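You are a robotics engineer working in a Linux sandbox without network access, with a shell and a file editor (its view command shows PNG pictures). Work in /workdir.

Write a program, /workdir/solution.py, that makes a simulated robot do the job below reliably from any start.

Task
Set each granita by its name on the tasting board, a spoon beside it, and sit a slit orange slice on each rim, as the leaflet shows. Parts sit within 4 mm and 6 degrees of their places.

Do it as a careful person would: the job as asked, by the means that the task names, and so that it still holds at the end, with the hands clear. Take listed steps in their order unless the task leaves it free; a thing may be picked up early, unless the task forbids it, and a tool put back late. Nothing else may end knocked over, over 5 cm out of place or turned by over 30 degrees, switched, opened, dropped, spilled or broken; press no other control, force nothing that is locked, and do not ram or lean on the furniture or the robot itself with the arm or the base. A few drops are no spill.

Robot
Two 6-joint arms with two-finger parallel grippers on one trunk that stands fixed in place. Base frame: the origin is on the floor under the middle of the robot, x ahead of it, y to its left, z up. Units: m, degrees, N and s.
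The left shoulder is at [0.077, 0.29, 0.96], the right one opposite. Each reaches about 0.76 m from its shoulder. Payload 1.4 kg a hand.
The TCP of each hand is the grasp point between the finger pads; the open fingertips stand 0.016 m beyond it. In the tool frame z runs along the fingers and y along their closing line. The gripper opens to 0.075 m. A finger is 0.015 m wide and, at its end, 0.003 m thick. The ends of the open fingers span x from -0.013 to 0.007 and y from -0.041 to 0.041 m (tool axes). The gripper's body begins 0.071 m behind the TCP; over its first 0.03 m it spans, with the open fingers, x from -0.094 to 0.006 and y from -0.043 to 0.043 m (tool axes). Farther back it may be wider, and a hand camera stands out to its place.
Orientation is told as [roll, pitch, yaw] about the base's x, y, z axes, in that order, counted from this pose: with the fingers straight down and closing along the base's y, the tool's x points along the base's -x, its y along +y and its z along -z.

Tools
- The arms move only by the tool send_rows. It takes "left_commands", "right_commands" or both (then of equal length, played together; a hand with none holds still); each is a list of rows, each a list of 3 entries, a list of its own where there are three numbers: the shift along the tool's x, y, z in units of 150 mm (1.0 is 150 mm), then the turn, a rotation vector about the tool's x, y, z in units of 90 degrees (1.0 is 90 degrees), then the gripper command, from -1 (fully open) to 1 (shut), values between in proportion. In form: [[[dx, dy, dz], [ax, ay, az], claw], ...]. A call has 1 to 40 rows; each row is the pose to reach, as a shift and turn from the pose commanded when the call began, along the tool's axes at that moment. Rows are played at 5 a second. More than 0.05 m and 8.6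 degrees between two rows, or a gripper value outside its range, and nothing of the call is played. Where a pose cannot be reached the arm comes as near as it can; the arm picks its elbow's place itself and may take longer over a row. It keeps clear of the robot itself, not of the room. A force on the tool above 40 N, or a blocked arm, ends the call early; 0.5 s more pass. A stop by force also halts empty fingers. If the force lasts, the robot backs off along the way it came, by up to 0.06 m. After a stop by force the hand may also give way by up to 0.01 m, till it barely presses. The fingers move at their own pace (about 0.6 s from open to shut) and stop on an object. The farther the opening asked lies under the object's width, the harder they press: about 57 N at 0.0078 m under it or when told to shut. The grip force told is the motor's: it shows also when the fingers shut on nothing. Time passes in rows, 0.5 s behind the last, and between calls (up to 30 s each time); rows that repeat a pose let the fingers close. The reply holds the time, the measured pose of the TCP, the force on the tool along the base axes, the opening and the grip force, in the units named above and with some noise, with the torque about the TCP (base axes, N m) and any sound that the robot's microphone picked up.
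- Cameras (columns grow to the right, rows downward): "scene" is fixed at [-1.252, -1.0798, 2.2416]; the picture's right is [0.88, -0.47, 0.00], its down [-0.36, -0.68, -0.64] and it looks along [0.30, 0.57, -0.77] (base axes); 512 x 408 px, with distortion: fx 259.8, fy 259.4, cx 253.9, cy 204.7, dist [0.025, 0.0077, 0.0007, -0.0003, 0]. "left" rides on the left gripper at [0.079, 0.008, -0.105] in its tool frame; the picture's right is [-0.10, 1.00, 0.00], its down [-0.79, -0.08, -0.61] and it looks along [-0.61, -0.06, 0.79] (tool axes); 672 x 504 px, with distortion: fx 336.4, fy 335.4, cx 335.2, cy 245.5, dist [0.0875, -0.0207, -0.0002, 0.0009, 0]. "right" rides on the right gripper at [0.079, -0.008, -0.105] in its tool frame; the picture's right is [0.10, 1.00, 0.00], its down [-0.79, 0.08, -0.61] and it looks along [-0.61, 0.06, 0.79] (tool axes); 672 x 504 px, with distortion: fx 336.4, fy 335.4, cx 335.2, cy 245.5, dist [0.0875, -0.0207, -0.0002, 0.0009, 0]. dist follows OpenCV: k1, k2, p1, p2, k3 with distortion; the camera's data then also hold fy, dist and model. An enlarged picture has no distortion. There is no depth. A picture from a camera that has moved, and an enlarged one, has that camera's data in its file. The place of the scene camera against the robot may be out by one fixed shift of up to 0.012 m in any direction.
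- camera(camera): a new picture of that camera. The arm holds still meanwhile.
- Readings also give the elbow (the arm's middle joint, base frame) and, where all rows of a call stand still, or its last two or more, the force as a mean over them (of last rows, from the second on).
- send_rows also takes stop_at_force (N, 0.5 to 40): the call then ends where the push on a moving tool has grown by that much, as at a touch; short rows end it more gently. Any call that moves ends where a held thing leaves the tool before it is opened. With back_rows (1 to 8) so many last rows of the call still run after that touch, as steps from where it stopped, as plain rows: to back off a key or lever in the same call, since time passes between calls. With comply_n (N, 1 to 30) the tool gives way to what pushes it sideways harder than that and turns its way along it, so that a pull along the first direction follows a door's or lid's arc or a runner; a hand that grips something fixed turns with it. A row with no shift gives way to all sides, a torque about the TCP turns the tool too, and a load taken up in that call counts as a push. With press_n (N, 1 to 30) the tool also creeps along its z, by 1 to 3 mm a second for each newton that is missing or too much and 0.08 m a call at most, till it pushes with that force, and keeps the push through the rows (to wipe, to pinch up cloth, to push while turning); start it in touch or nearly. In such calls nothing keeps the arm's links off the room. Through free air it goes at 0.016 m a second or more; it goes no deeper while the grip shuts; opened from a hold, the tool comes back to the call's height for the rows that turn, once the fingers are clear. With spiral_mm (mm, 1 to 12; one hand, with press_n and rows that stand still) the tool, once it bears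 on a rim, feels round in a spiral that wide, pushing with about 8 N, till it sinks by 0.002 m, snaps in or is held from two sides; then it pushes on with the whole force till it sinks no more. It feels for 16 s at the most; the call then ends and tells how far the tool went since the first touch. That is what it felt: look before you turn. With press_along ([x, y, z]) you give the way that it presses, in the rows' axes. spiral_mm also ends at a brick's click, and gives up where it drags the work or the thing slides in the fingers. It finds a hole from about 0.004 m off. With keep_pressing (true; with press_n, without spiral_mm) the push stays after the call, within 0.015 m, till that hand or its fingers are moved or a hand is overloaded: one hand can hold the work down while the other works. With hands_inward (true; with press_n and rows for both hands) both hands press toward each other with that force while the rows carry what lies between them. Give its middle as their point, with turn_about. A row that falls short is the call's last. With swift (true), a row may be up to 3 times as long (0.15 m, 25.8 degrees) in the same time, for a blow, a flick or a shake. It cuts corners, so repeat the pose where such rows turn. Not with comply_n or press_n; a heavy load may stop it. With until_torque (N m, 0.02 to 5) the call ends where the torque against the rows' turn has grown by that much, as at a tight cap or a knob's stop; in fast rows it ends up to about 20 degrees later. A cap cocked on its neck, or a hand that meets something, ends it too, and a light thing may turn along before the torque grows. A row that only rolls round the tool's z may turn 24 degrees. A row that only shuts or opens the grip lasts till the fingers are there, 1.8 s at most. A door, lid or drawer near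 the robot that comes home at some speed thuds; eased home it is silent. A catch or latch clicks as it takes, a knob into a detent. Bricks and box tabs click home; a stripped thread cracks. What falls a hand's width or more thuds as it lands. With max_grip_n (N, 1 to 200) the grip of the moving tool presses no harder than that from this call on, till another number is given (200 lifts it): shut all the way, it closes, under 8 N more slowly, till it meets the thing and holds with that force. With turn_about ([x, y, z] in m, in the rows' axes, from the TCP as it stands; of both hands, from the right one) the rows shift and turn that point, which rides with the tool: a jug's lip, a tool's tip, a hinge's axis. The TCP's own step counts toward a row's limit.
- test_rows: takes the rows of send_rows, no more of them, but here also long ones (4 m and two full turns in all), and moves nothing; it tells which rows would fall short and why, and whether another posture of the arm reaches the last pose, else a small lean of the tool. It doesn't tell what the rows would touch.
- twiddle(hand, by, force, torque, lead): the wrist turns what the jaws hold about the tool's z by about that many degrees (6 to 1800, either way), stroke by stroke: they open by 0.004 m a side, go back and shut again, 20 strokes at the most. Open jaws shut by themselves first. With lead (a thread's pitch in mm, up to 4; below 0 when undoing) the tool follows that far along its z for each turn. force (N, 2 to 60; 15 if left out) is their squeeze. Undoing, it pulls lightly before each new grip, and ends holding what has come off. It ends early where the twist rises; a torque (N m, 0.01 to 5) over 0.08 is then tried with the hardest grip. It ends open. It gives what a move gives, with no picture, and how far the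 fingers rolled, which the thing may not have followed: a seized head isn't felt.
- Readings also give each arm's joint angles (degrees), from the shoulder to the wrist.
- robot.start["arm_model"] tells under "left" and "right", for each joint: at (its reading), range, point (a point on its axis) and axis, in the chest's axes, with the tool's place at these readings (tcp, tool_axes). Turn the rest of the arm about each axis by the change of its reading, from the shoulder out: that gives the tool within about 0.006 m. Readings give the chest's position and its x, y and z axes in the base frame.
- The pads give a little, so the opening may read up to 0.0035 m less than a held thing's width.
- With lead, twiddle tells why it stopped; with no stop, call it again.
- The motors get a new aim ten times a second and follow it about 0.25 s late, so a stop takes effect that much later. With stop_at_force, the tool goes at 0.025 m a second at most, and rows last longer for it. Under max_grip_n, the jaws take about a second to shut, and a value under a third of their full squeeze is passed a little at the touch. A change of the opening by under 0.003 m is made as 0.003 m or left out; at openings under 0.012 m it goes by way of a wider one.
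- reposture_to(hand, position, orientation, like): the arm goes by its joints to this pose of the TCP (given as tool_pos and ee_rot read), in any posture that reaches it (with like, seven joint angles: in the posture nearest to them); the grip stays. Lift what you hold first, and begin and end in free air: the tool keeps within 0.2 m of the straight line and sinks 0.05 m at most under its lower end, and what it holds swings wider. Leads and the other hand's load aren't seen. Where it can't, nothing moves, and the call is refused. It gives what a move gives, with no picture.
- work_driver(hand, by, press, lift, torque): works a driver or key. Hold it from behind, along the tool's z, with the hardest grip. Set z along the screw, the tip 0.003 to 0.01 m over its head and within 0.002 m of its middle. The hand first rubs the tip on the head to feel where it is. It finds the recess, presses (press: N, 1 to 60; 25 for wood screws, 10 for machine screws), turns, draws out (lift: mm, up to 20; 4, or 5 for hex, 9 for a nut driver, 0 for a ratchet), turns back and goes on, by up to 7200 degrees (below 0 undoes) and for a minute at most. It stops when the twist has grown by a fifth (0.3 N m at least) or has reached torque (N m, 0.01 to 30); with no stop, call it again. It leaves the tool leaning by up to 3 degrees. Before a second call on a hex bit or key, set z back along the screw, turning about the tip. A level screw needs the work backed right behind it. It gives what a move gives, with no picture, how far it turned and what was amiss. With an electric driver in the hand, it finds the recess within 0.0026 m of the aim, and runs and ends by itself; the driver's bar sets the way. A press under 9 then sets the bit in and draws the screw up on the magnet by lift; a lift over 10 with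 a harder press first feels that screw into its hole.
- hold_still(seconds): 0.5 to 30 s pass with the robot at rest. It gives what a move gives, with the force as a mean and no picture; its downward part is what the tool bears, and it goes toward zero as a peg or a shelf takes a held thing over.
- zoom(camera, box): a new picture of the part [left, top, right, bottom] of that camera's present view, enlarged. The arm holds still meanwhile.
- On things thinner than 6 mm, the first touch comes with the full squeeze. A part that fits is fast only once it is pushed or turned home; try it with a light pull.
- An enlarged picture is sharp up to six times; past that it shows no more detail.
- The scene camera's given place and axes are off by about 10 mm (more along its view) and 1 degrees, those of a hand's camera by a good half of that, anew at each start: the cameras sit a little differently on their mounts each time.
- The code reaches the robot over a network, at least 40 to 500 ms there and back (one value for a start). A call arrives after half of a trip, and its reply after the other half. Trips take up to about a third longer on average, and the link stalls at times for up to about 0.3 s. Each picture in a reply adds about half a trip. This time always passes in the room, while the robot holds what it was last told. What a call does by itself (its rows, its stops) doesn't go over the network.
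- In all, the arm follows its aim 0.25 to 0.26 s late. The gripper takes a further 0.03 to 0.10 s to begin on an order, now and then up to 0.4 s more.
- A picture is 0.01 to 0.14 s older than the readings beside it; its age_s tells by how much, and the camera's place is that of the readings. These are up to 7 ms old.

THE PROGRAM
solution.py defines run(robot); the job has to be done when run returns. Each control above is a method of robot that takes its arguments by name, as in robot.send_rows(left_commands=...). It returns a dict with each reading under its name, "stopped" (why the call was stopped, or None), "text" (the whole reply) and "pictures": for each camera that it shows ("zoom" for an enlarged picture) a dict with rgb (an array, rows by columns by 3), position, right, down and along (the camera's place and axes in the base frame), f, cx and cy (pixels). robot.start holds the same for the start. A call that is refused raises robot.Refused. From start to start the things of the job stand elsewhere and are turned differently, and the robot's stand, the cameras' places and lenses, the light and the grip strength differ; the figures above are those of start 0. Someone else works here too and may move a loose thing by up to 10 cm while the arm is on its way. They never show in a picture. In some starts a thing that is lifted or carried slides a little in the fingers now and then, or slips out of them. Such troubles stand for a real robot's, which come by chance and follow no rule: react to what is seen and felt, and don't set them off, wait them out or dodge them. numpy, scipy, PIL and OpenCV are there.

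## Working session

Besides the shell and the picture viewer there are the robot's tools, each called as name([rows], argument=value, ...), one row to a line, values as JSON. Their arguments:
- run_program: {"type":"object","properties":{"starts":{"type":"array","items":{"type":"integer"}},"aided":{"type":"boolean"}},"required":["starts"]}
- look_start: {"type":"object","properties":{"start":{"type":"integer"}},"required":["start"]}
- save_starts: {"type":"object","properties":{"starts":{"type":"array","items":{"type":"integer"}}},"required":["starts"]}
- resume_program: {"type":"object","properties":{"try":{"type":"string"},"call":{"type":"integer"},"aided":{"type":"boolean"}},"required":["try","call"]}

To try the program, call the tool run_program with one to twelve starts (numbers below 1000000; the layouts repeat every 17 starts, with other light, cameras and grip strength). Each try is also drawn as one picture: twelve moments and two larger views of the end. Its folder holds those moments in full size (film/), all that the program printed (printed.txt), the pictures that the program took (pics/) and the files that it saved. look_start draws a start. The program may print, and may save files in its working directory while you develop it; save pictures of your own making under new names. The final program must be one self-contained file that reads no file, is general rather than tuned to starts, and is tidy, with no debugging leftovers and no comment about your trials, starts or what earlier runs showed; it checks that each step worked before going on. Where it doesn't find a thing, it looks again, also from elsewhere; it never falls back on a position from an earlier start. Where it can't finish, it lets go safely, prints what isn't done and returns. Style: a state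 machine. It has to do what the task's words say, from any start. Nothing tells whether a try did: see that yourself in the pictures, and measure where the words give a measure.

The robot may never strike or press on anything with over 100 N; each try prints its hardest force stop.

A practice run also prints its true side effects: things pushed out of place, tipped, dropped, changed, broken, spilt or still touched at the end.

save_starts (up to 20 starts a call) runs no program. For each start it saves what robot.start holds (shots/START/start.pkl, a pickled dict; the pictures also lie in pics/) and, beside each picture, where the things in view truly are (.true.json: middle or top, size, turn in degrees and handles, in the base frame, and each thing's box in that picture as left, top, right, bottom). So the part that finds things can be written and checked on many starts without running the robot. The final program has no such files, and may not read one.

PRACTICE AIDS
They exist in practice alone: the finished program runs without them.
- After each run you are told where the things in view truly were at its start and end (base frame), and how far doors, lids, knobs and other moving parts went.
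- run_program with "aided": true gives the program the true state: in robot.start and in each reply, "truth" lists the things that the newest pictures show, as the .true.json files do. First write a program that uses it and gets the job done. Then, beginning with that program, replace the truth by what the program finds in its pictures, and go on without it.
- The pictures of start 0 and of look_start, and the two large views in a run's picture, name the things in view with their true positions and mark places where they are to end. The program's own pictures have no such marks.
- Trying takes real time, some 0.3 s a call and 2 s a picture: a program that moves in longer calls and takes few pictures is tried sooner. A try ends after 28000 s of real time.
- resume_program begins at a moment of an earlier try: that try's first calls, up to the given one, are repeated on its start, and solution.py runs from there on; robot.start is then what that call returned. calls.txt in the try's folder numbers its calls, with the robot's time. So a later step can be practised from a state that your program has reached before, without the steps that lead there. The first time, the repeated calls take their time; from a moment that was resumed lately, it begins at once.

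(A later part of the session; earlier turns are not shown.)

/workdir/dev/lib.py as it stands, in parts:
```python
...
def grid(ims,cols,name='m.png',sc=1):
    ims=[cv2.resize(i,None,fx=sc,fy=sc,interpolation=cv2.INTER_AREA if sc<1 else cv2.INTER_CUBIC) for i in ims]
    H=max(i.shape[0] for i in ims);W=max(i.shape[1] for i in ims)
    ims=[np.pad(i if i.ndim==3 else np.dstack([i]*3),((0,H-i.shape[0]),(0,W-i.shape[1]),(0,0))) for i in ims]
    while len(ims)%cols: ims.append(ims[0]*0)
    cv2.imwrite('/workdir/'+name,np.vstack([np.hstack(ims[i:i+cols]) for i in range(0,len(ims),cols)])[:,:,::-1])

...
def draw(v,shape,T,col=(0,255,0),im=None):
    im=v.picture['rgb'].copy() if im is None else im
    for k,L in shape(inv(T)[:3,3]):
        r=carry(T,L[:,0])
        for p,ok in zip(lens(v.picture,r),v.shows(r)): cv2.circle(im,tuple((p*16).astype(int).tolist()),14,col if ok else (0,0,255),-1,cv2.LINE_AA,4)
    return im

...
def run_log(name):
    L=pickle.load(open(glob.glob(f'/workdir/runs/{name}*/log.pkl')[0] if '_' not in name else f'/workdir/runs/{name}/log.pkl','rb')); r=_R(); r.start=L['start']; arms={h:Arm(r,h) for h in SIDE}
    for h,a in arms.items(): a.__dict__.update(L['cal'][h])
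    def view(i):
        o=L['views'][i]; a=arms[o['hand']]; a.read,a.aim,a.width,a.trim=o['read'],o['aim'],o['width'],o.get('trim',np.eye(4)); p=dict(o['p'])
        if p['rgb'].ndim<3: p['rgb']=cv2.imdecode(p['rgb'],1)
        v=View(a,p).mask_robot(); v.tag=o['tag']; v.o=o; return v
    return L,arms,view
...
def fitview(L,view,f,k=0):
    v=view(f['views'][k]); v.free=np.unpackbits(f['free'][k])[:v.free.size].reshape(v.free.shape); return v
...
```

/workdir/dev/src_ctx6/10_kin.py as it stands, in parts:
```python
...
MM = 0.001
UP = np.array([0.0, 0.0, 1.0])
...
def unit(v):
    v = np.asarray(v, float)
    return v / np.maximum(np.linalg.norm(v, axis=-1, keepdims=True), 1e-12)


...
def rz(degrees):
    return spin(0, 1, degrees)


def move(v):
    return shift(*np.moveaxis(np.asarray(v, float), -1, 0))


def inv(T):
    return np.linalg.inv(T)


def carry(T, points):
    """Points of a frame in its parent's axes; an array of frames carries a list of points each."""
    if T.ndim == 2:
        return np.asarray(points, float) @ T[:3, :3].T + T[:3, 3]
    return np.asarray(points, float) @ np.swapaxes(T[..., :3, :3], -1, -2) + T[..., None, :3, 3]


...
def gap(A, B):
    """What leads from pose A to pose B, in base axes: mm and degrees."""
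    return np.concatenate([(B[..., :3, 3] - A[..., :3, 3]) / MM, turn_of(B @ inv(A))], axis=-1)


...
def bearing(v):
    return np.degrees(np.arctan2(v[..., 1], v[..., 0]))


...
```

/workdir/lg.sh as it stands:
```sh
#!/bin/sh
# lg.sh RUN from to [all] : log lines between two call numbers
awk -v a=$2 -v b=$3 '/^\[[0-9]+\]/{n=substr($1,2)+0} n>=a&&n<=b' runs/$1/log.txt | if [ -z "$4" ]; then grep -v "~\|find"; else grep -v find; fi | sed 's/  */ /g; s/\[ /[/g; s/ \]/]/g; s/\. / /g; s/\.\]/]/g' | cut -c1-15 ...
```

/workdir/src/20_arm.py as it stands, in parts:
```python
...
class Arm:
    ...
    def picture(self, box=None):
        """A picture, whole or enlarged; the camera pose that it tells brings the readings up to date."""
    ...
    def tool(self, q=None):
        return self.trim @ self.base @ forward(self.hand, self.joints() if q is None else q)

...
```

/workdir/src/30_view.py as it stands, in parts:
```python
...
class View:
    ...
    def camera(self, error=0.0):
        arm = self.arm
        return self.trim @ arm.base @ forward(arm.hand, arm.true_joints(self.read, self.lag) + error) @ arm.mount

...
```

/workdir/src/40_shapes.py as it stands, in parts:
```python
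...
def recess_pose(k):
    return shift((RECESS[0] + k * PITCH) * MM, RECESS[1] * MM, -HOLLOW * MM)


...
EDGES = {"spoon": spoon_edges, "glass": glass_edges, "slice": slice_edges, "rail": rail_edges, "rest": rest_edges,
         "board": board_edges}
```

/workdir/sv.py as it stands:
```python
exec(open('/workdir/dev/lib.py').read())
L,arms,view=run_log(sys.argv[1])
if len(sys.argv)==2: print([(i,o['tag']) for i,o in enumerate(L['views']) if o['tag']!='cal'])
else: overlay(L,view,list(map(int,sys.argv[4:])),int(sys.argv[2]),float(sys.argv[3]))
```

View /workdir/m.png

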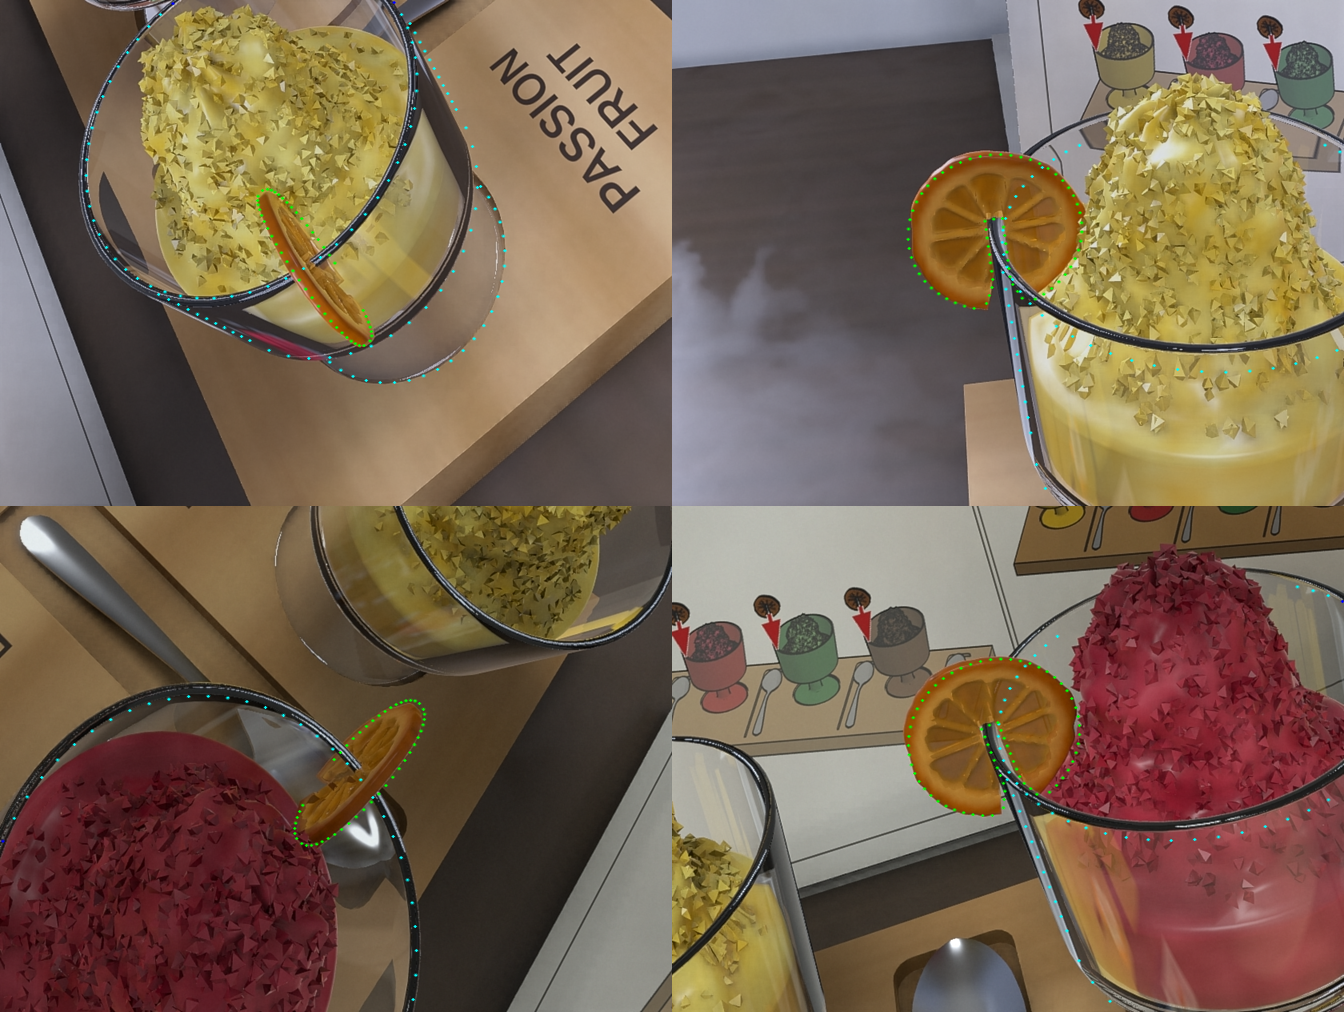

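```bash
cd /workdir && cat > /tmp/a.py <<'E'
exec(open('/workdir/dev/lib.py').read())
ims=[]
for s,idx in ((58,(179,181)),(56,(169,171))):
    L,arms,view=run_log(f'017_start{s}'); B=L['board']
    for i in idx:
        f=[f for f in L['fits'] if f['views']==[i]][0]
        v=fitview(L,view,f); im=draw(v,EDGES['board'],inv(v.camera())@f['pose'])
        for k in range(4): im=draw(v,EDGES['glass'],inv(v.camera())@f['pose']@recess_pose(k),(0,255,255),im=im)
        ims.append(im[::-1,::-1]); print(s,i,f['match'],gap(np.eye(4),inv(B)@f['pose']),v.picture['f'],v.picture.get('dist'))
grid(ims,2,sc=1.2)
E
python3 /tmp/a.py; cat src/50_calib.py
```

```text
58 179 0.9641306680722592 [-1.53  2.94  1.02  0.24  0.08 -0.04] 336.4 [ 0.09 -0.02 -0.    0.    0.  ]
58 181 0.8809590976121059 [-1.24  1.82  1.52  0.13  0.17 -0.06] 336.4 [ 0.09 -0.02 -0.    0.    0.  ]
56 169 0.925340611113861 [-0.39  2.16  2.09  0.06  0.16 -0.05] 336.4 [ 0.09 -0.02 -0.    0.    0.  ]
56 171 0.8538487886787534 [-0.89  2.02  1.89  0.03  0.04 -0.15] 336.4 [ 0.09 -0.02 -0.    0.    0.  ]


# ---------------------------------------------------------------- finding the board, and calibrating on it

OFFSETS = np.array([0.7, 0.6, 0.6, 2.8, 2, 2.8])         # degrees by which the joints' readings may be out
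JITTER = np.array([0.07, 0.05, 0.05, 0.08, 0.12, 0.1])   # degrees by which they stray from any model


def lock_board(place, view, spread):
    """Fit the board in one picture, both directly and by way of its wood-coloured silhouette."""
    rough = snap(board_outline, place, [view], spread, scatters=(1, 0.5))
    return max(snap(board_edges, place, [view], spread, scatters=(0.7, 0.2, 0.05, 0)),
               snap(board_edges, place, [view], spread, rough.x, (0.1, 0.03, 0)), key=lambda fit: fit.match)


def spot_board(views, step=0.008):
    """Rough pose of the board: the board-sized wood-coloured patch whose edges fit best, or None."""
    grid = floor_grid((-0.2, 1.1), (-1.0, 1.0), BOARD_TOP, step)
    tint, seen = 0.0, 0.0
    for view in views:
        rgb, shown = view.at(grid)
        wood = np.interp(yellowness(rgb), [0.05, 0.25, 0.38, 0.45], [0, 1, 1, 0]) * (rgb[..., 0] > 1.05 * rgb[..., 1])
        tint, seen = tint + wood * shown, seen + shown
    tint = np.where(seen > 0, tint / np.maximum(seen, 1), 0.3).astype(np.float32)
    reachable = np.all([np.linalg.norm(grid - shoulder(hand), axis=2) < 0.92 for hand in SIDE], axis=0)
    window = floor_grid((-38 * step, 38.5 * step), (-38 * step, 38.5 * step), 0, step)
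    yaws, scores = range(-160, -19, 4), []
    for yaw in yaws:
        beyond = (np.abs(carry(rz(-yaw), window)) - BOARD_CORNERS[2] * MM)[..., :2].max(axis=2)
        inside, round_it = beyond < 0, (beyond > 0.01) & (beyond < 0.045)
        scores.append(cv2.filter2D(tint, -1, inside / inside.sum() - round_it / round_it.sum()) * reachable)
    for cell in summits(np.max(scores, axis=0), 8, 0.05)[:4]:
        guess = move(grid[cell]) @ rz(yaws[np.argmax(scores, axis=0)[cell]])

        def place(x, view):
            return inv(view.camera(x[:6]) @ move(x[9:] * MM)) @ guess @ twist([x[6], x[7], 0, 0, 0, x[8]])

        fits = [lock_board(place, view, np.r_[OFFSETS, 25, 20, 4, 5, 5, 5]) for view in views]
        fits = [fit.x for fit in fits if fit.match > 0.68 and fit.seen > 0.4]
        if fits:
            x = np.median(fits, axis=0)
            return guess @ twist([x[6], x[7], 0, 0, 0, x[8]])
    return None


def fit_mount(arm, views):
    """Place the camera on the hand by the fingers' outline, which all its pictures share."""
    tones = [np.sqrt(view.rgb.mean(axis=2) + 5) for view in views]
    common = View(arm, views[0].picture)
    common.slope = np.median([np.dstack([cv2.Sobel(t, -1, 1, 0), cv2.Sobel(t, -1, 0, 1)]) / 8 for t in tones], axis=0)
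    told = arm.told_mounts[0]
    fit = snap(open_fingers, lambda x, view: inv(told @ twist(x)), [common], [5, 5, 8, 0.6, 0.6, 0.6],
               scatters=(1.3, 0.7, 0.2, 0), tries=40)
    arm.mount = told @ twist(fit.x)
    for view in views:
        view.mask_robot()
    return fit


def calibrate(arms, views, board):
    """Estimate both arms' reading errors and the board's pose, taking in one picture after another."""
    own = np.r_[OFFSETS, 0.6, 0.6, 0.6, 0.5, 0.5, 0.2, 0.1, 0.05, 0.5, 3, 2, 2, 0.3, 0.3, 0.25, 0.15, 0.05]
    spread = np.r_[own, own, 25, 25, 4]
    x, mounts = np.zeros(len(spread)), {arm: arm.mount for arm in arms}

    def apply(x, arm):
        e = x[arms.index(arm) * len(own):]
        arm.offset, arm.gain, arm.droop = e[:6], e[6:12], e[14]
        arm.wind_up = WIND_UP + [e[12], 0, 0, 0, e[13], 0]
        arm.base = move(shoulder(arm.hand)) @ twist([*e[15:20], 0]) @ move(-shoulder(arm.hand))
        arm.mount = twist([0, 0, 0, *e[20:23]]) @ mounts[arm]
        return board @ twist([x[-3], x[-2], 0, 0, 0, x[-1]])

    def place(change, view):
        moved = apply(x + change[6:], view.arm)
        return inv(view.camera(change[:6])) @ moved

    matched = []
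    for _ in range(2):
        covariance = np.diag(spread ** 2)
        trusted, matched = matched, []
        for view in trusted + [view for view in views if view not in trusted]:
            root = linalg.block_diag(np.diag(JITTER), np.linalg.cholesky(covariance))
            if view in trusted:
                fit = snap(board_edges, place, [view], root, scatters=(0.03, 0))
            else:
                fit = lock_board(place, view, root)
            if fit.match > 0.68 and fit.seen > 0.25:
                x, covariance = x + fit.x[6:], fit.covariance[6:, 6:]
                matched.append(view)
    return [apply(x, arm) for arm in arms][0], matched
```

View /workdir/m.png

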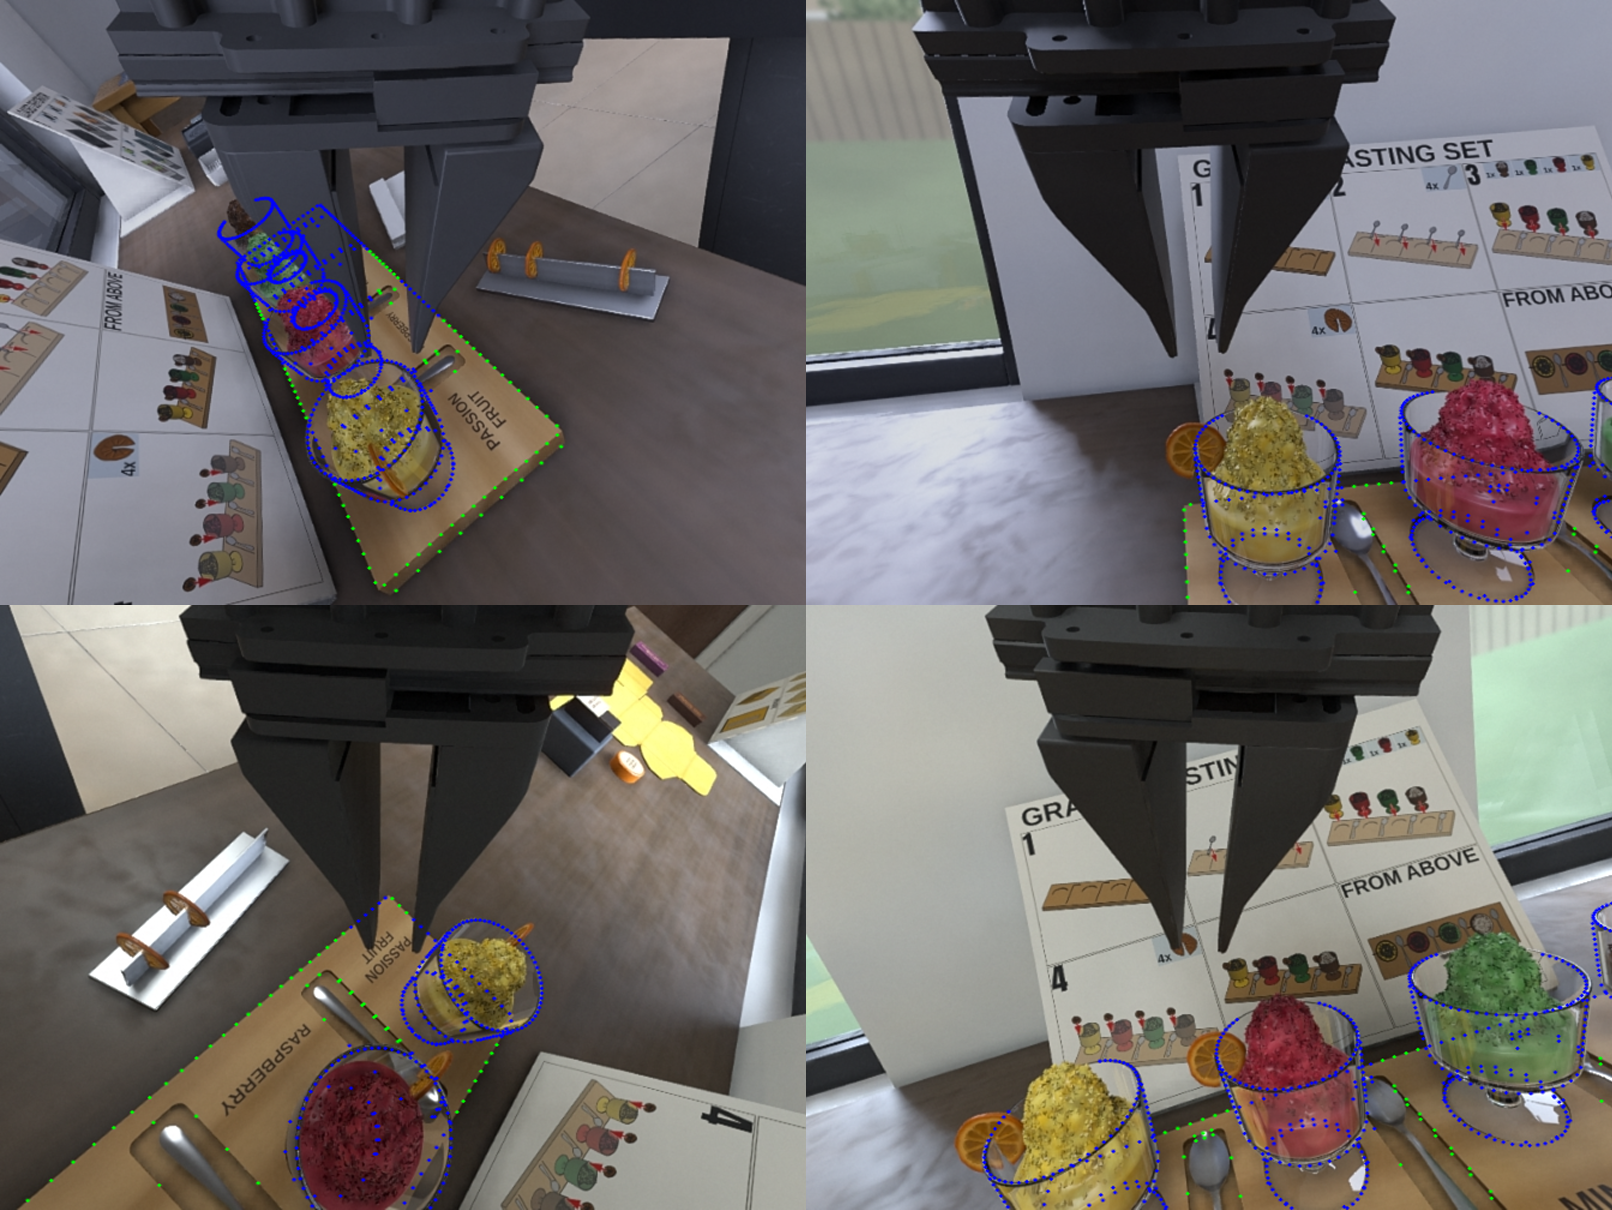

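```bash
cd /workdir && ./lg.sh 017_start60 704 752 all | grep -v close_ups;  ./lg.sh 017_start55 1015 1098 all | grep -v close_ups
```

```text
[704] pick slice the passion fruit slice left
 ~ reach_for [-1.3 2 -3.9] > [1.1 -0.7 0.2] [-0.3 -0.1 -0.1] 1
 reach_for slice [186] m0.59 s1.00 [0.5 -0 -0.2 -0.2 -0 -0] [-66.5 -149.3 12] yaw87.9 tilt89.8 roll-0.3 | true [-69.3 -150.7 13] y179 t90
 ~ reach_for [-1.4 -0.1 -1.5] > [-1.4 -0.1 -1.5] [0.1 0.1 0] 0
 ~ reach_for [-0.7 0.8 -0.6] > [0.8 0.4 0.4] [0 -0.1 0] 1
 grip w1.6 f23.9
[715] lift slice
 ~ lift [0.6 1 -0.5] > [0.6 1 -0.5] [0 -0.2 0.1] 0
 ~ lift [-0.8 -0.4 -1.5] > [-0.8 -0.4 -1.5] [-0 0.1 0.1] 0
 ~ lift [-0.6 0.9 -1.4] > [-0.6 0.9 -1.4] [0.1 0.2 0.1] 0
 look_in_hand slice [187] m0.66 s0.56 [0.1 0.1 0.2 -0 -0 0] [-67.7 -149.2 43.7] yaw88.1 tilt89.9 roll-0.5 | true [-69.4 -152.7 44] y-77 t90
 look_in_hand slice [187] m0.75 s0.58 [1.3 -0.5 0.3 -0.1 -0.4 0] [-67.5 -147.9 43.1] yaw87.6 tilt89.8 roll-0.5 | true [-69.4 -152.7 44] y-77 t90
[719] transfer slice
[720] put slice
 ~ put [-0.2 1.5 -3.4] > [3.5 -0.1 8.5] [-0.1 -1 -0.2] 7
 look_in_hand slice [188] m0.71 s0.56 [0.1 -0 0.1 -0 -0 0] [-233.1 9.1 114.5] yaw19.8 tilt90.9 roll0.4 | true [-235.9 6.2 115] y103 t90
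 look_in_hand slice [188] m0.79 s0.58 [1 -1.3 0.1 -0.1 -0.4 0] [-232.2 9.4 113.2] yaw19.5 tilt90.8 roll0.4 | true [-235.9 6.2 115] y103 t90
 put glass [188] m0.60 s0.77 [-0.2 3.4 2 -0.4 0.1 0] [-198 21.7 51] yaw-0.0 tilt0.4 | true [-196.5 18.9 49] y168 t0
 ~ hang [-0.1 0.5 2.1] > [-0.5 0.4 0.6] [0.2 0.1 0.1] 4
 ~ hang [1 1.8 0.4] > [1 1.8 0.4] [0.2 0.3 -0] 0
 ~ hang [-1.1 9.8 -0.5] > [0.4 8.2 -2.7] [-1.6 -0.5 0.5] 3
 ~ let_go [0.8 0.4 4.2] > [0.2 0.6 -1.6] [0.4 -0.2 -0.1] 1
[744] check slice
 inspect slice [190, 192] m0.14 s1.00 [1.6 -1 -0.7 -0 -5.3 -0.2] [-231.1 6.7 78] yaw14.7 tilt90.0 roll-0.2 | true [-236.9 8.3 97] y-25 t89
 inspect slice [190, 192, 194] m0.14 s1.00 [2 -0.2 -0.6 -0 -5.5 -0.6] [-230.7 6.7 78.8] yaw14.5 tilt90.0 roll-0.6 | true [-236.9 8.3 97] y-25 t89
!!! Setback('a slice is not where it was expected')
 ==> the passion fruit slice not done
[1015] pick slice the raspberry slice left
 ~ reach_for [-3.6 2.7 -4.8] > [0 -0.4 -0.4] [-0.3 -0.6 -0.1] 2
 reach_for slice [232] m0.60 s1.00 [0.2 -1.3 -1 -0.1 -0.1 -0] [-179.7 -168.9 11.1] yaw84.2 tilt89.9 roll0.3 | true [-180 -167 13] y-101 t90
 ~ reach_for [-0.6 -2 -0.1] > [0 0.2 0.1] [0.1 -0.4 0.3] 1
 ~ reach_for [0.2 0.5 -0.7] > [0.2 0.5 -0.7] [0 -0.2 0.1] 0
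 grip w1.9 f8.1
[1027] lift slice
 ~ lift [0.6 -0.4 1.2] > [0.6 -0.4 1.2] [-0.1 -0.1 -0] 0
 ~ lift [0.8 -0.3 0.4] > [0.8 -0.3 0.4] [-0.1 -0.2 -0] 0
 ~ lift [-0.3 -0.2 0.8] > [-0.3 -0.2 0.8] [0.1 0.1 -0] 0
 look_in_hand slice [233] m0.67 s0.50 [0.1 1.6 0.3 -0 -0 0] [-179.5 -168.8 47.5] yaw84.6 tilt90.2 roll0.2 | true [-182 -167 47] y-15 t90
 look_in_hand slice [233] m0.80 s0.50 [1 3.5 0.5 -0.1 -0.4 0] [-179.2 -167.9 49.4] yaw84.2 tilt90.1 roll0.2 | true [-182 -167 47] y-15 t90
[1031] transfer slice
[1032] put slice
 ~ put [-0.3 1.3 1.1] > [-0.3 1.3 1.1] [0 0.2 0.1] 0
 look_in_hand slice [234] m0.71 s0.46 [0.1 0.6 0 -0 -0 0] [-117.9 5.4 107.4] yaw20.2 tilt89.9 roll-0.1 | true [-122 4 105] y-146 t90
 look_in_hand slice [234] m0.76 s0.46 [0.8 0.9 0.1 -0 -0.3 0] [-117.2 5.7 107.8] yaw19.9 tilt89.8 roll-0.1 | true [-122 4 105] y-146 t90
 put glass [234] m0.59 s0.41 [-0.2 1.5 1.6 0.1 0 0] [-82.2 19.4 50.6] yaw0.0 tilt0.1 | true [-82 18 49] y-45 t0
 ~ hang [1.8 3.3 -1.3] > [0 3.2 -0] [0.2 0.2 0.4] 7
 ~ hang [-0.8 6.8 -2.2] > [1.5 7.9 -4.9] [-0.9 -1.6 -0] 2
 ~ hang [-0.3 -2.3 -2.7] > [-0.6 -2.2 1.3] [-0.5 0.4 -0.6] 7
 ~ hang [3.5 6.1 -1.4] > [4.4 6.4 -1.1] [-1.4 -1.6 -1] 2
 MOVED raspberry granita [-2 7 4]
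 MOVED raspberry granita [2 -6 -4]
 ~ hang [-2 -4.6 -1.9] > [-0.4 0.3 -0.5] [0.2 -0.4 0.1] 3
 ~ hang [-0.4 2 1.7] > [1.8 4.2 -2.3] [-0.9 -0.9 0.1] 2
 MOVED raspberry granita [-4 2 -2]
 ~ hang [-2.9 -3.5 -4.7] > [0.1 -0.5 -0.7] [-0.7 0.2 -0.5] 1
 ~ hang [-0 7.1 -0.8] > [0.6 5.5 -0.9] [-0.4 -1.2 -0.1] 2
 ~ hang [1.6 -7 2.9] > [0.9 1 0.7] [0.4 0.1 0] 7
 ~ hang [-4.8 -14.4 2.2] > [1.9 2.6 0.2] [0.1 -0.2 -0.4] 2
 ~ hang [1.9 9.1 -3.7] > [-3.7 -6.1 1.1] [0.3 0.6 0.5] 3
 ~ let_go [0.7 -2.7 -4.6] > [1.4 -1.9 0.5] [0.2 -0 -0.1] 2
[1089] check slice
 inspect slice [236, 238] m0.10 s1.00 [0.3 0.2 -2.1 -0 9.5 -0.6] [-116.9 7.6 79.2] yaw29.5 tilt90.0 roll-0.6 | true [-128 4 92] y-162 t90
 inspect slice [236, 238, 240] m0.11 s1.00 [1.7 0.8 -3.9 0 3.4 0.3] [-116.1 9.7 79.8] yaw23.4 tilt90.0 roll0.3 | true [-128 4 92] y-162 t90
!!! Setback('a slice is not where it was expected')
 ==> the raspberry slice not done
```

```bash
cd /workdir && cat > dev/hg.py <<'E'
exec(open('/workdir/dev/lib.py').read())
np.set_printoptions(precision=1)
def tr(L,o,name,near):
    T=o['truth'].values(); b=[t for t in T if 'tasting board' in t['name']][0]; I=L['board']@inv(move(b['centre'][:2]+[.768])@rz(b['yaw']))
    return min([carry(I,t['centre']) for t in T if name in t['name']],key=lambda p:np.linalg.norm(p-near))
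for d in sorted(glob.glob(f'/workdir/runs/{sys.argv[1]}_*')):
    L,arms,view=run_log(os.path.basename(d)); B=L['board']; F=L['fits']; M=L['moves']; V=L['views']
    for i,f in enumerate(F):
        if f['who']=='put' and f['kind']=='glass':
            o=V[f['views'][0]]; v=view(f['views'][0]); T=v.arm.tool(); G=f['guess']
            s=F[i-1] if F[i-1]['match']>F[i-2]['match']+.06 else F[i-2]; S=s['pose']
            h=unit((S[:3,0]*np.sign(S[:3,0]@(S[:3,3]-v.camera()[:3,3])))*[1,1,0]); A=np.c_[h,np.cross(UP,h),UP]
            bel=S[:3,3]-carry(f['pose'],[0,0,.083]); tru=tr(L,o,'slit',S[:3,3])-tr(L,o,'granita',G[:3,3])-[0,0,.03]
            r=[x for x in F[:i] if x['who']=='reach_for'][-1]; sg=np.sign(S[:3,0]@h)
            print(d[-2:],f['views'][0],o['hand'][0],'t%2.0f'%np.degrees(np.arccos(-T[2,2])),'hd%3.0f'%bearing(h@B[:3,:3]),'pickanch',gap(np.eye(4),inv(r['guess'])@r['pose'])[:2]*[sg,1],'wide',gap(np.eye(4),inv(F[i-1]['guess'])@F[i-1]['pose'])[:2]*[sg,1],'hold',(inv(T)@S)[[0,2],3]/MM,'anch',(carry(f['pose'],[0,0,.083])-carry(G,[0,0,.083]))@A/MM,'m%.2f'%f['match'],'true-bel',(tru-bel)@A/MM)
E
python3 dev/hg.py 017 | sed 's/  */ /g; s/\[ /[/g; s/\. /.0 /g; s/ \]/]/g'; python3 sv.py 017_start60 2 1 185 186 187 188
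```

```text
51 206 l t56 hd 20 pickanch [0.0 -0.5] wide [0.8 1.9] hold [6.8 18.2] anch [-0.2 -0.0 -0.2] m0.55 true-bel [-1.0 -0.2 -0.7]
51 221 r t47 hd 40 pickanch [0.7 0.2] wide [-0.1 -1.9] hold [6.8 18.6] anch [-0.3 -0.2 1.3] m0.64 true-bel [-0.6 0.2 -1.4]
51 236 l t60 hd 20 pickanch [-0.2 -2.0] wide [0.4 2.0] hold [6.0 18.3] anch [0.1 1.2 -0.7] m0.57 true-bel [1.4 -0.1 -1.0]
51 251 l t63 hd 30 pickanch [0.1 -2.1] wide [0.5 -0.1] hold [7.4 17.9] anch [1.6 2.6 0.9] m0.53 true-bel [-0.9 -0.4 -0.5]
53 146 l t57 hd 15 pickanch [-0.4 -1.3] wide [1.2 0.7] hold [8.9 20.3] anch [0.1 -0.1 0.3] m0.60 true-bel [-2.3 0.6 0.3]
53 194 l t57 hd 15 pickanch [-0.8 -1.1] wide [0.9 0.4] hold [8.6 20.0] anch [-0.4 1.4 0.8] m0.69 true-bel [-2.6 0.3 1.2]
53 209 l t64 hd 15 pickanch [-0.4 -2.7] wide [0.8 -1.6] hold [9.4 17.9] anch [0.5 1.5 -0.7] m0.56 true-bel [-1.5 0.8 -1.5]
53 224 r t53 hd 40 pickanch [0.8 1.7] wide [0.0 -0.9] hold [5.4 16.5] anch [-1.6 -0.4 1.3] m0.50 true-bel [-4.0 0.1 -6.0]
54 135 l t61 hd 25 pickanch [0.2 -2.1] wide [0.4 -0.3] hold [7.9 18.1] anch [-2.6 0.9 0.7] m0.58 true-bel [-4.3 0.4 1.3]
54 150 l t64 hd 30 pickanch [0.5 -1.5] wide [0.2 -0.5] hold [4.5 15.2] anch [1.1 1.7 0.7] m0.52 true-bel [-3.8 -0.2 -3.9]
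54 165 r t64 hd 55 pickanch [0.5 0.6] wide [0.4 0.2] hold [4.4 15.9] anch [1.0 -1.2 0.9] m0.56 true-bel [-0.3 -0.0 -8.0]
54 180 r t64 hd 40 pickanch [0.7 0.8] wide [0.4 1.0] hold [3.7 16.6] anch [0.8 -0.8 1.4] m0.54 true-bel [-2.3 -1.0 -8.5]
55 170 l t64 hd 15 pickanch [0.3 -1.2] wide [0.6 -0.9] hold [8.1 17.9] anch [-1.0 1.0 -0.1] m0.62 true-bel [-4.0 0.2 -0.5]
55 207 l t63 hd 30 pickanch [0.7 -0.8] wide [0.5 -1.9] hold [7.0 16.1] anch [4.7 -1.1 2.5] m0.52 true-bel [-2.0 0.6 -0.4]
55 208 l t64 hd 30 pickanch [0.7 -0.8] wide [0.5 -1.6] hold [7.4 16.3] anch [-1.2 0.6 1.0] m0.58 true-bel [-2.6 0.3 0.5]
55 234 l t60 hd 20 pickanch [0.2 -1.3] wide [0.8 0.9] hold [6.0 17.2] anch [0.3 1.3 1.6] m0.59 true-bel [-4.0 1.4 -0.9]
55 261 l t60 hd 20 pickanch [0.8 -0.1] wide [0.7 1.0] hold [6.4 18.1] anch [1.8 1.5 2.1] m0.62 true-bel [-5.6 0.4 -0.5]
56 147 l t64 hd 15 pickanch [0.3 -2.0] wide [0.6 -1.4] hold [8.1 17.5] anch [1.8 -2.1 0.6] m0.66 true-bel [-0.9 0.2 -2.1]
56 162 l t64 hd 20 pickanch [0.7 -2.7] wide [0.6 0.8] hold [8.0 18.7] anch [0.1 -0.3 0.4] m0.52 true-bel [-1.7 1.4 -1.6]
56 229 r t60 hd 30 pickanch [0.6 0.0] wide [0.4 1.2] hold [5.7 16.3] anch [-0.7 1.4 0.4] m0.56 true-bel [-4.2 -0.3 -5.7]
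56 240 r t65 hd 25 pickanch [0.2 1.2] wide [-0.1 -3.8] hold [4.1 15.9] anch [-0.9 3.4 2.0] m0.53 true-bel [1.1 1.4 7.8]
56 241 r t65 hd 25 pickanch [0.2 1.2] wide [-0.0 -2.8] hold [4.9 16.4] anch [-1.4 0.7 0.2] m0.46 true-bel [-0.9 -0.1 -6.5]
56 242 r t66 hd 25 pickanch [0.2 1.2] wide [0.2 -2.5] hold [5.5 16.6] anch [1.1 -1.0 0.7] m0.50 true-bel [-0.4 0.2 -6.9]
56 251 r t52 hd 45 pickanch [0.5 1.4] wide [0.5 -0.7] hold [8.2 19.5] anch [0.8 0.7 2.3] m0.54 true-bel [-3.9 -0.3 -3.2]
56 262 r t52 hd 45 pickanch [0.7 2.5] wide [0.5 -0.6] hold [6.3 18.8] anch [-0.8 1.9 1.4] m0.54 true-bel [-2.1 0.2 -3.5]
57 157 l t64 hd 15 pickanch [0.2 -2.8] wide [0.0 -0.] hold [6.4 16.1] anch [0.1 -0.4 2.4] m0.85 true-bel [-2.5 -2.7 -0.0]
57 158 l t65 hd 15 pickanch [0.2 -2.8] wide [0.3 4.7] hold [2.0 14.3] anch [0.3 1.5 1.2] m0.59 true-bel [-1.6 -1.1 -5.8]
58 150 l t56 hd 20 pickanch [-0.3 -2.8] wide [0.6 1.2] hold [7.9 18.3] anch [-2.2 2.9 0.3] m0.53 true-bel [-3.2 -0.1 0.1]
58 205 l t60 hd 25 pickanch [0.3 -0.4] wide [0.5 1.1] hold [9.3 18.9] anch [1.2 2.9 3.0] m0.58 true-bel [-2.8 0.9 2.5]
58 214 l t48 hd 24 pickanch [-0.8 -1.7] wide [0.9 -0.7] hold [10.2 21.6] anch [0.2 4.3 1.7] m0.58 true-bel [-2.6 0.1 -0.9]
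58 225 l t68 hd 15 pickanch [0.8 -0.2] wide [-0.1 -2.7] hold [10.7 18.5] anch [0.3 1.7 3.2] m0.59 true-bel [-1.6 -1.1 1.0]
58 234 r t44 hd 55 pickanch [0.5 0.6] wide [0.4 2.2] hold [8.4 19.2] anch [0.9 1.1 0.8] m0.55 true-bel [1.5 0.4 -3.1]
59 114 l t64 hd 20 pickanch [0.2 -0.9] wide [1.0 2.1] hold [7.8 18.3] anch [1.4 2.2 -1.2] m0.54 true-bel [0.7 -0.4 -3.3]
59 140 l t64 hd 20 pickanch [0.4 -1.6] wide [0.8 0.3] hold [7.1 17.1] anch [1.2 0.7 -0.1] m0.52 true-bel [-0.9 -0.3 -1.9]
59 155 l t64 hd 40 pickanch [0.5 -2.9] wide [1.0 -1.1] hold [9.6 17.3] anch [-0.9 -1.6 -0.6] m0.60 true-bel [-1.3 -0.2 0.0]
59 181 r t55 hd 40 pickanch [0.2 1.8] wide [-0.0 -1.9] hold [6.1 18.5] anch [-0.6 0.2 -0.0] m0.55 true-bel [0.0 -0.9 -5.2]
60 188 l t49 hd 19 pickanch [0.5 -0.0] wide [1.0 -1.3] hold [10.1 22.1] anch [1.3 3.7 2.0] m0.60 true-bel [-5.0 1.6 3.9]
60 224 l t48 hd 20 pickanch [-0.3 -1.8] wide [1.0 -0.4] hold [7.2 21.3] anch [0.3 3.7 1.7] m0.61 true-bel [-5.0 1.2 2.4]
60 266 l t48 hd 20 pickanch [-1.5 -1.5] wide [1.0 -0.2] hold [8.0 20.7] anch [-0.0 4.2 1.8] m0.60 true-bel [-1.6 0.2 1.3]
60 303 l t56 hd 15 pickanch [0.3 -1.3] wide [0.9 -0.1] hold [7.1 19.0] anch [1.3 6.1 3.6] m0.65 true-bel [-4.7 0.8 -0.8]
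60 304 l t56 hd 15 pickanch [0.3 -1.3] wide [0.9 -0.4] hold [6.9 18.9] anch [0.1 2.4 -0.2] m0.69 true-bel [-4.3 0.2 -0.7]
62 147 l t64 hd 30 pickanch [0.3 -2.0] wide [0.5 -1.3] hold [8.4 17.8] anch [-1.0 0.1 1.1] m0.54 true-bel [-3.2 0.3 -1.3]
62 162 l t60 hd 30 pickanch [0.4 -1.5] wide [0.4 -2.1] hold [7.7 18.6] anch [-1.7 -0.2 1.0] m0.58 true-bel [-2.7 0.1 -0.3]
62 182 l t64 hd 35 pickanch [0.4 -2.1] wide [0.5 -1.5] hold [6.8 16.1] anch [-1.9 0.8 1.9] m0.50 true-bel [-3.7 -0.2 -1.7]
62 241 r t56 hd 60 pickanch [1.0 2.4] wide [0.0 -2.5] hold [4.5 15.7] anch [2.2 -1.3 2.1] m0.59 true-bel [-3.2 -0.4 -3.9]
```

View /workdir/m.png

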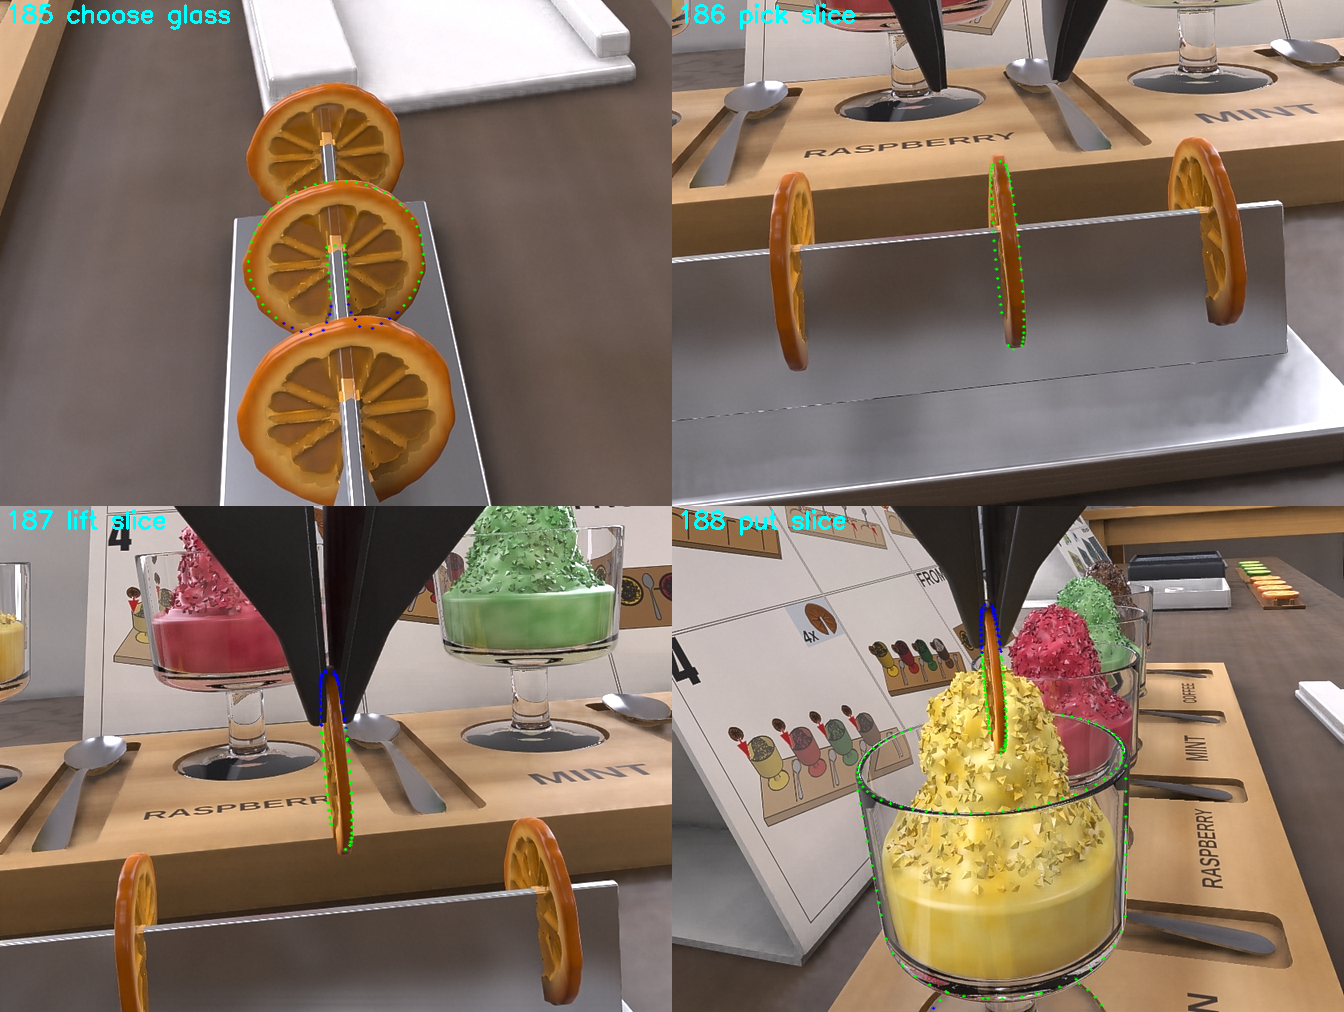

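```bash
cd /workdir && sed -n '1,200p' src/40_shapes.py | sed -n '/^def glass_edges/,/^def slice_edges/p;/^def rail_edges/,/^def rest/p;/^def on_rail/,/^$/p' ; sed -n '/^def snap/,$p' src/30_view.py; sed -n '/    def edges/,/^def /p' src/30_view.py
```

```text
def glass_edges(eye):
    """The lip, and the silhouettes of bowl, stem and foot."""
    towards, far = bearing(eye), np.hypot(*eye[:2]) / MM + 1
    half = np.degrees(np.arccos(min(1, (31 + 0.08 * eye[2] / MM) / far)))
    bowl, base = [], [circle(FOOT_RADIUS, 1, 48)]
    if half > 50:
        span = (towards - half, towards + half - 360 * (eye[2] < 0.036))
        bowl.append(rounded(circle(28.4, 41.9, 18, span=span), 6, eye))
        for side in (1, -1):
            bowl.append(carry(rz(towards + side * half), strokes([(34.5, 0, 44), (37.5, 0, 83)][::side], 3.5)))
            base.append(carry(rz(towards + side * 88), strokes([(7, 0, 12), (7, 0, 32)][::side], 2)))
    return [("lip", unhidden(circle(RIM_RADIUS, RIM_HEIGHT - 1, 64), eye, 21, 70, 102)),
            ("outer", np.vstack(bowl + [unhidden(np.vstack(base), eye, 35, 38, 86)]))]


def slot_pose(k):
    return shift((SLOT[0] + k * PITCH) * MM, SLOT[1] * MM, (1.4 - HOLLOW) * MM) @ rz(90)


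def recess_pose(k):
    return shift((RECESS[0] + k * PITCH) * MM, RECESS[1] * MM, -HOLLOW * MM)


# A slice's z is its normal and its slit opens toward -y.
SLICE_RADIUS, SLIT_END = 16, 3
ON_RIM = shift(-(RIM_RADIUS - 0.4) * MM, 0, (RIM_HEIGHT - SLIT_END) * MM) @ rx(90)


def on_rail(along):
def on_rail(along):
    return shift(along * MM, 0, (34 - SLIT_END) * MM) @ rz(90) @ rx(90)
    return shift(along * MM, 0, (34 - SLIT_END) * MM) @ rz(90) @ rx(90)



def slice_edges(eye):
def rail_edges(eye):
    return [("edge", np.vstack([rectangle(75, 22, 4), strokes([(-70, 0, 34), (70, 0, 34)], 6)]))]


def rest_edges(eye):
def snap(shape, place, views, spread, start=None, scatters=(1.0, 0.25, 0.0), tries=24):
    """Fit a shape's outline to the edges in pictures.

    place(x, view) is the shape's pose in a camera's frame, spread the uncertainty of x (values
    or a matrix root), and shape(eye) gives (kind of edge, strokes) pairs as seen from a point.
    The result tells how well the visible strokes match, and what share of them is visible.
    """
    root = np.diag(spread) if np.ndim(spread) == 1 else spread
    x = np.zeros(root.shape[1]) if start is None else np.linalg.lstsq(root, start, rcond=None)[0]
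    for scatter in scatters:
        parts, total = [], 0
        for view in views:
            T = place(root @ x, view)
            nudged = np.array([place(root @ (x + 0.01 * e), view) for e in np.eye(len(x))])
            for kind, lines in shape(inv(T)[:3, 3]):
                total += len(lines)
                lines = lines[view.shows(carry(T, lines[:, 0]))]
                if not len(lines):
                    continue
                uv = lens(view.picture, carry(T, lines))
                normal = unit(uv[:, 1] - uv[:, 0])[:, ::-1] * [-1, 1]
                moved = lens(view.picture, lines[:, 0] @ nudged[:, :3, :3].transpose(0, 2, 1) + nudged[:, None, :3, 3])
                J = np.sum((moved - uv[:, 0]) * normal, axis=2).T / 0.01
                reach = np.minimum(2.5 * scatter * np.linalg.norm(J, axis=1), 70) + 4
                scale = view.picture["f"] * MM / carry(T, lines[:, 0])[:, 2]
                strength = view.across(kind, uv[:, 0], normal, int(reach.max()) + 1, scale.mean())
                parts.append((J, *edge_peaks(strength, reach), np.hypot(BLUR[kind][0], BLUR[kind][1] * scale)))
        if sum(len(part[0]) for part in parts) < 8:
            return Fit(root @ x, root @ root.T, 0.0, 0.0)
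        change, knowledge, likely, _ = agree(*map(np.concatenate, zip(*parts)), x, scatter, tries if scatter else 1)
        x = x + change
    return Fit(root @ x, root @ np.linalg.solve(knowledge, root.T), likely.mean(), len(likely) / total)
```

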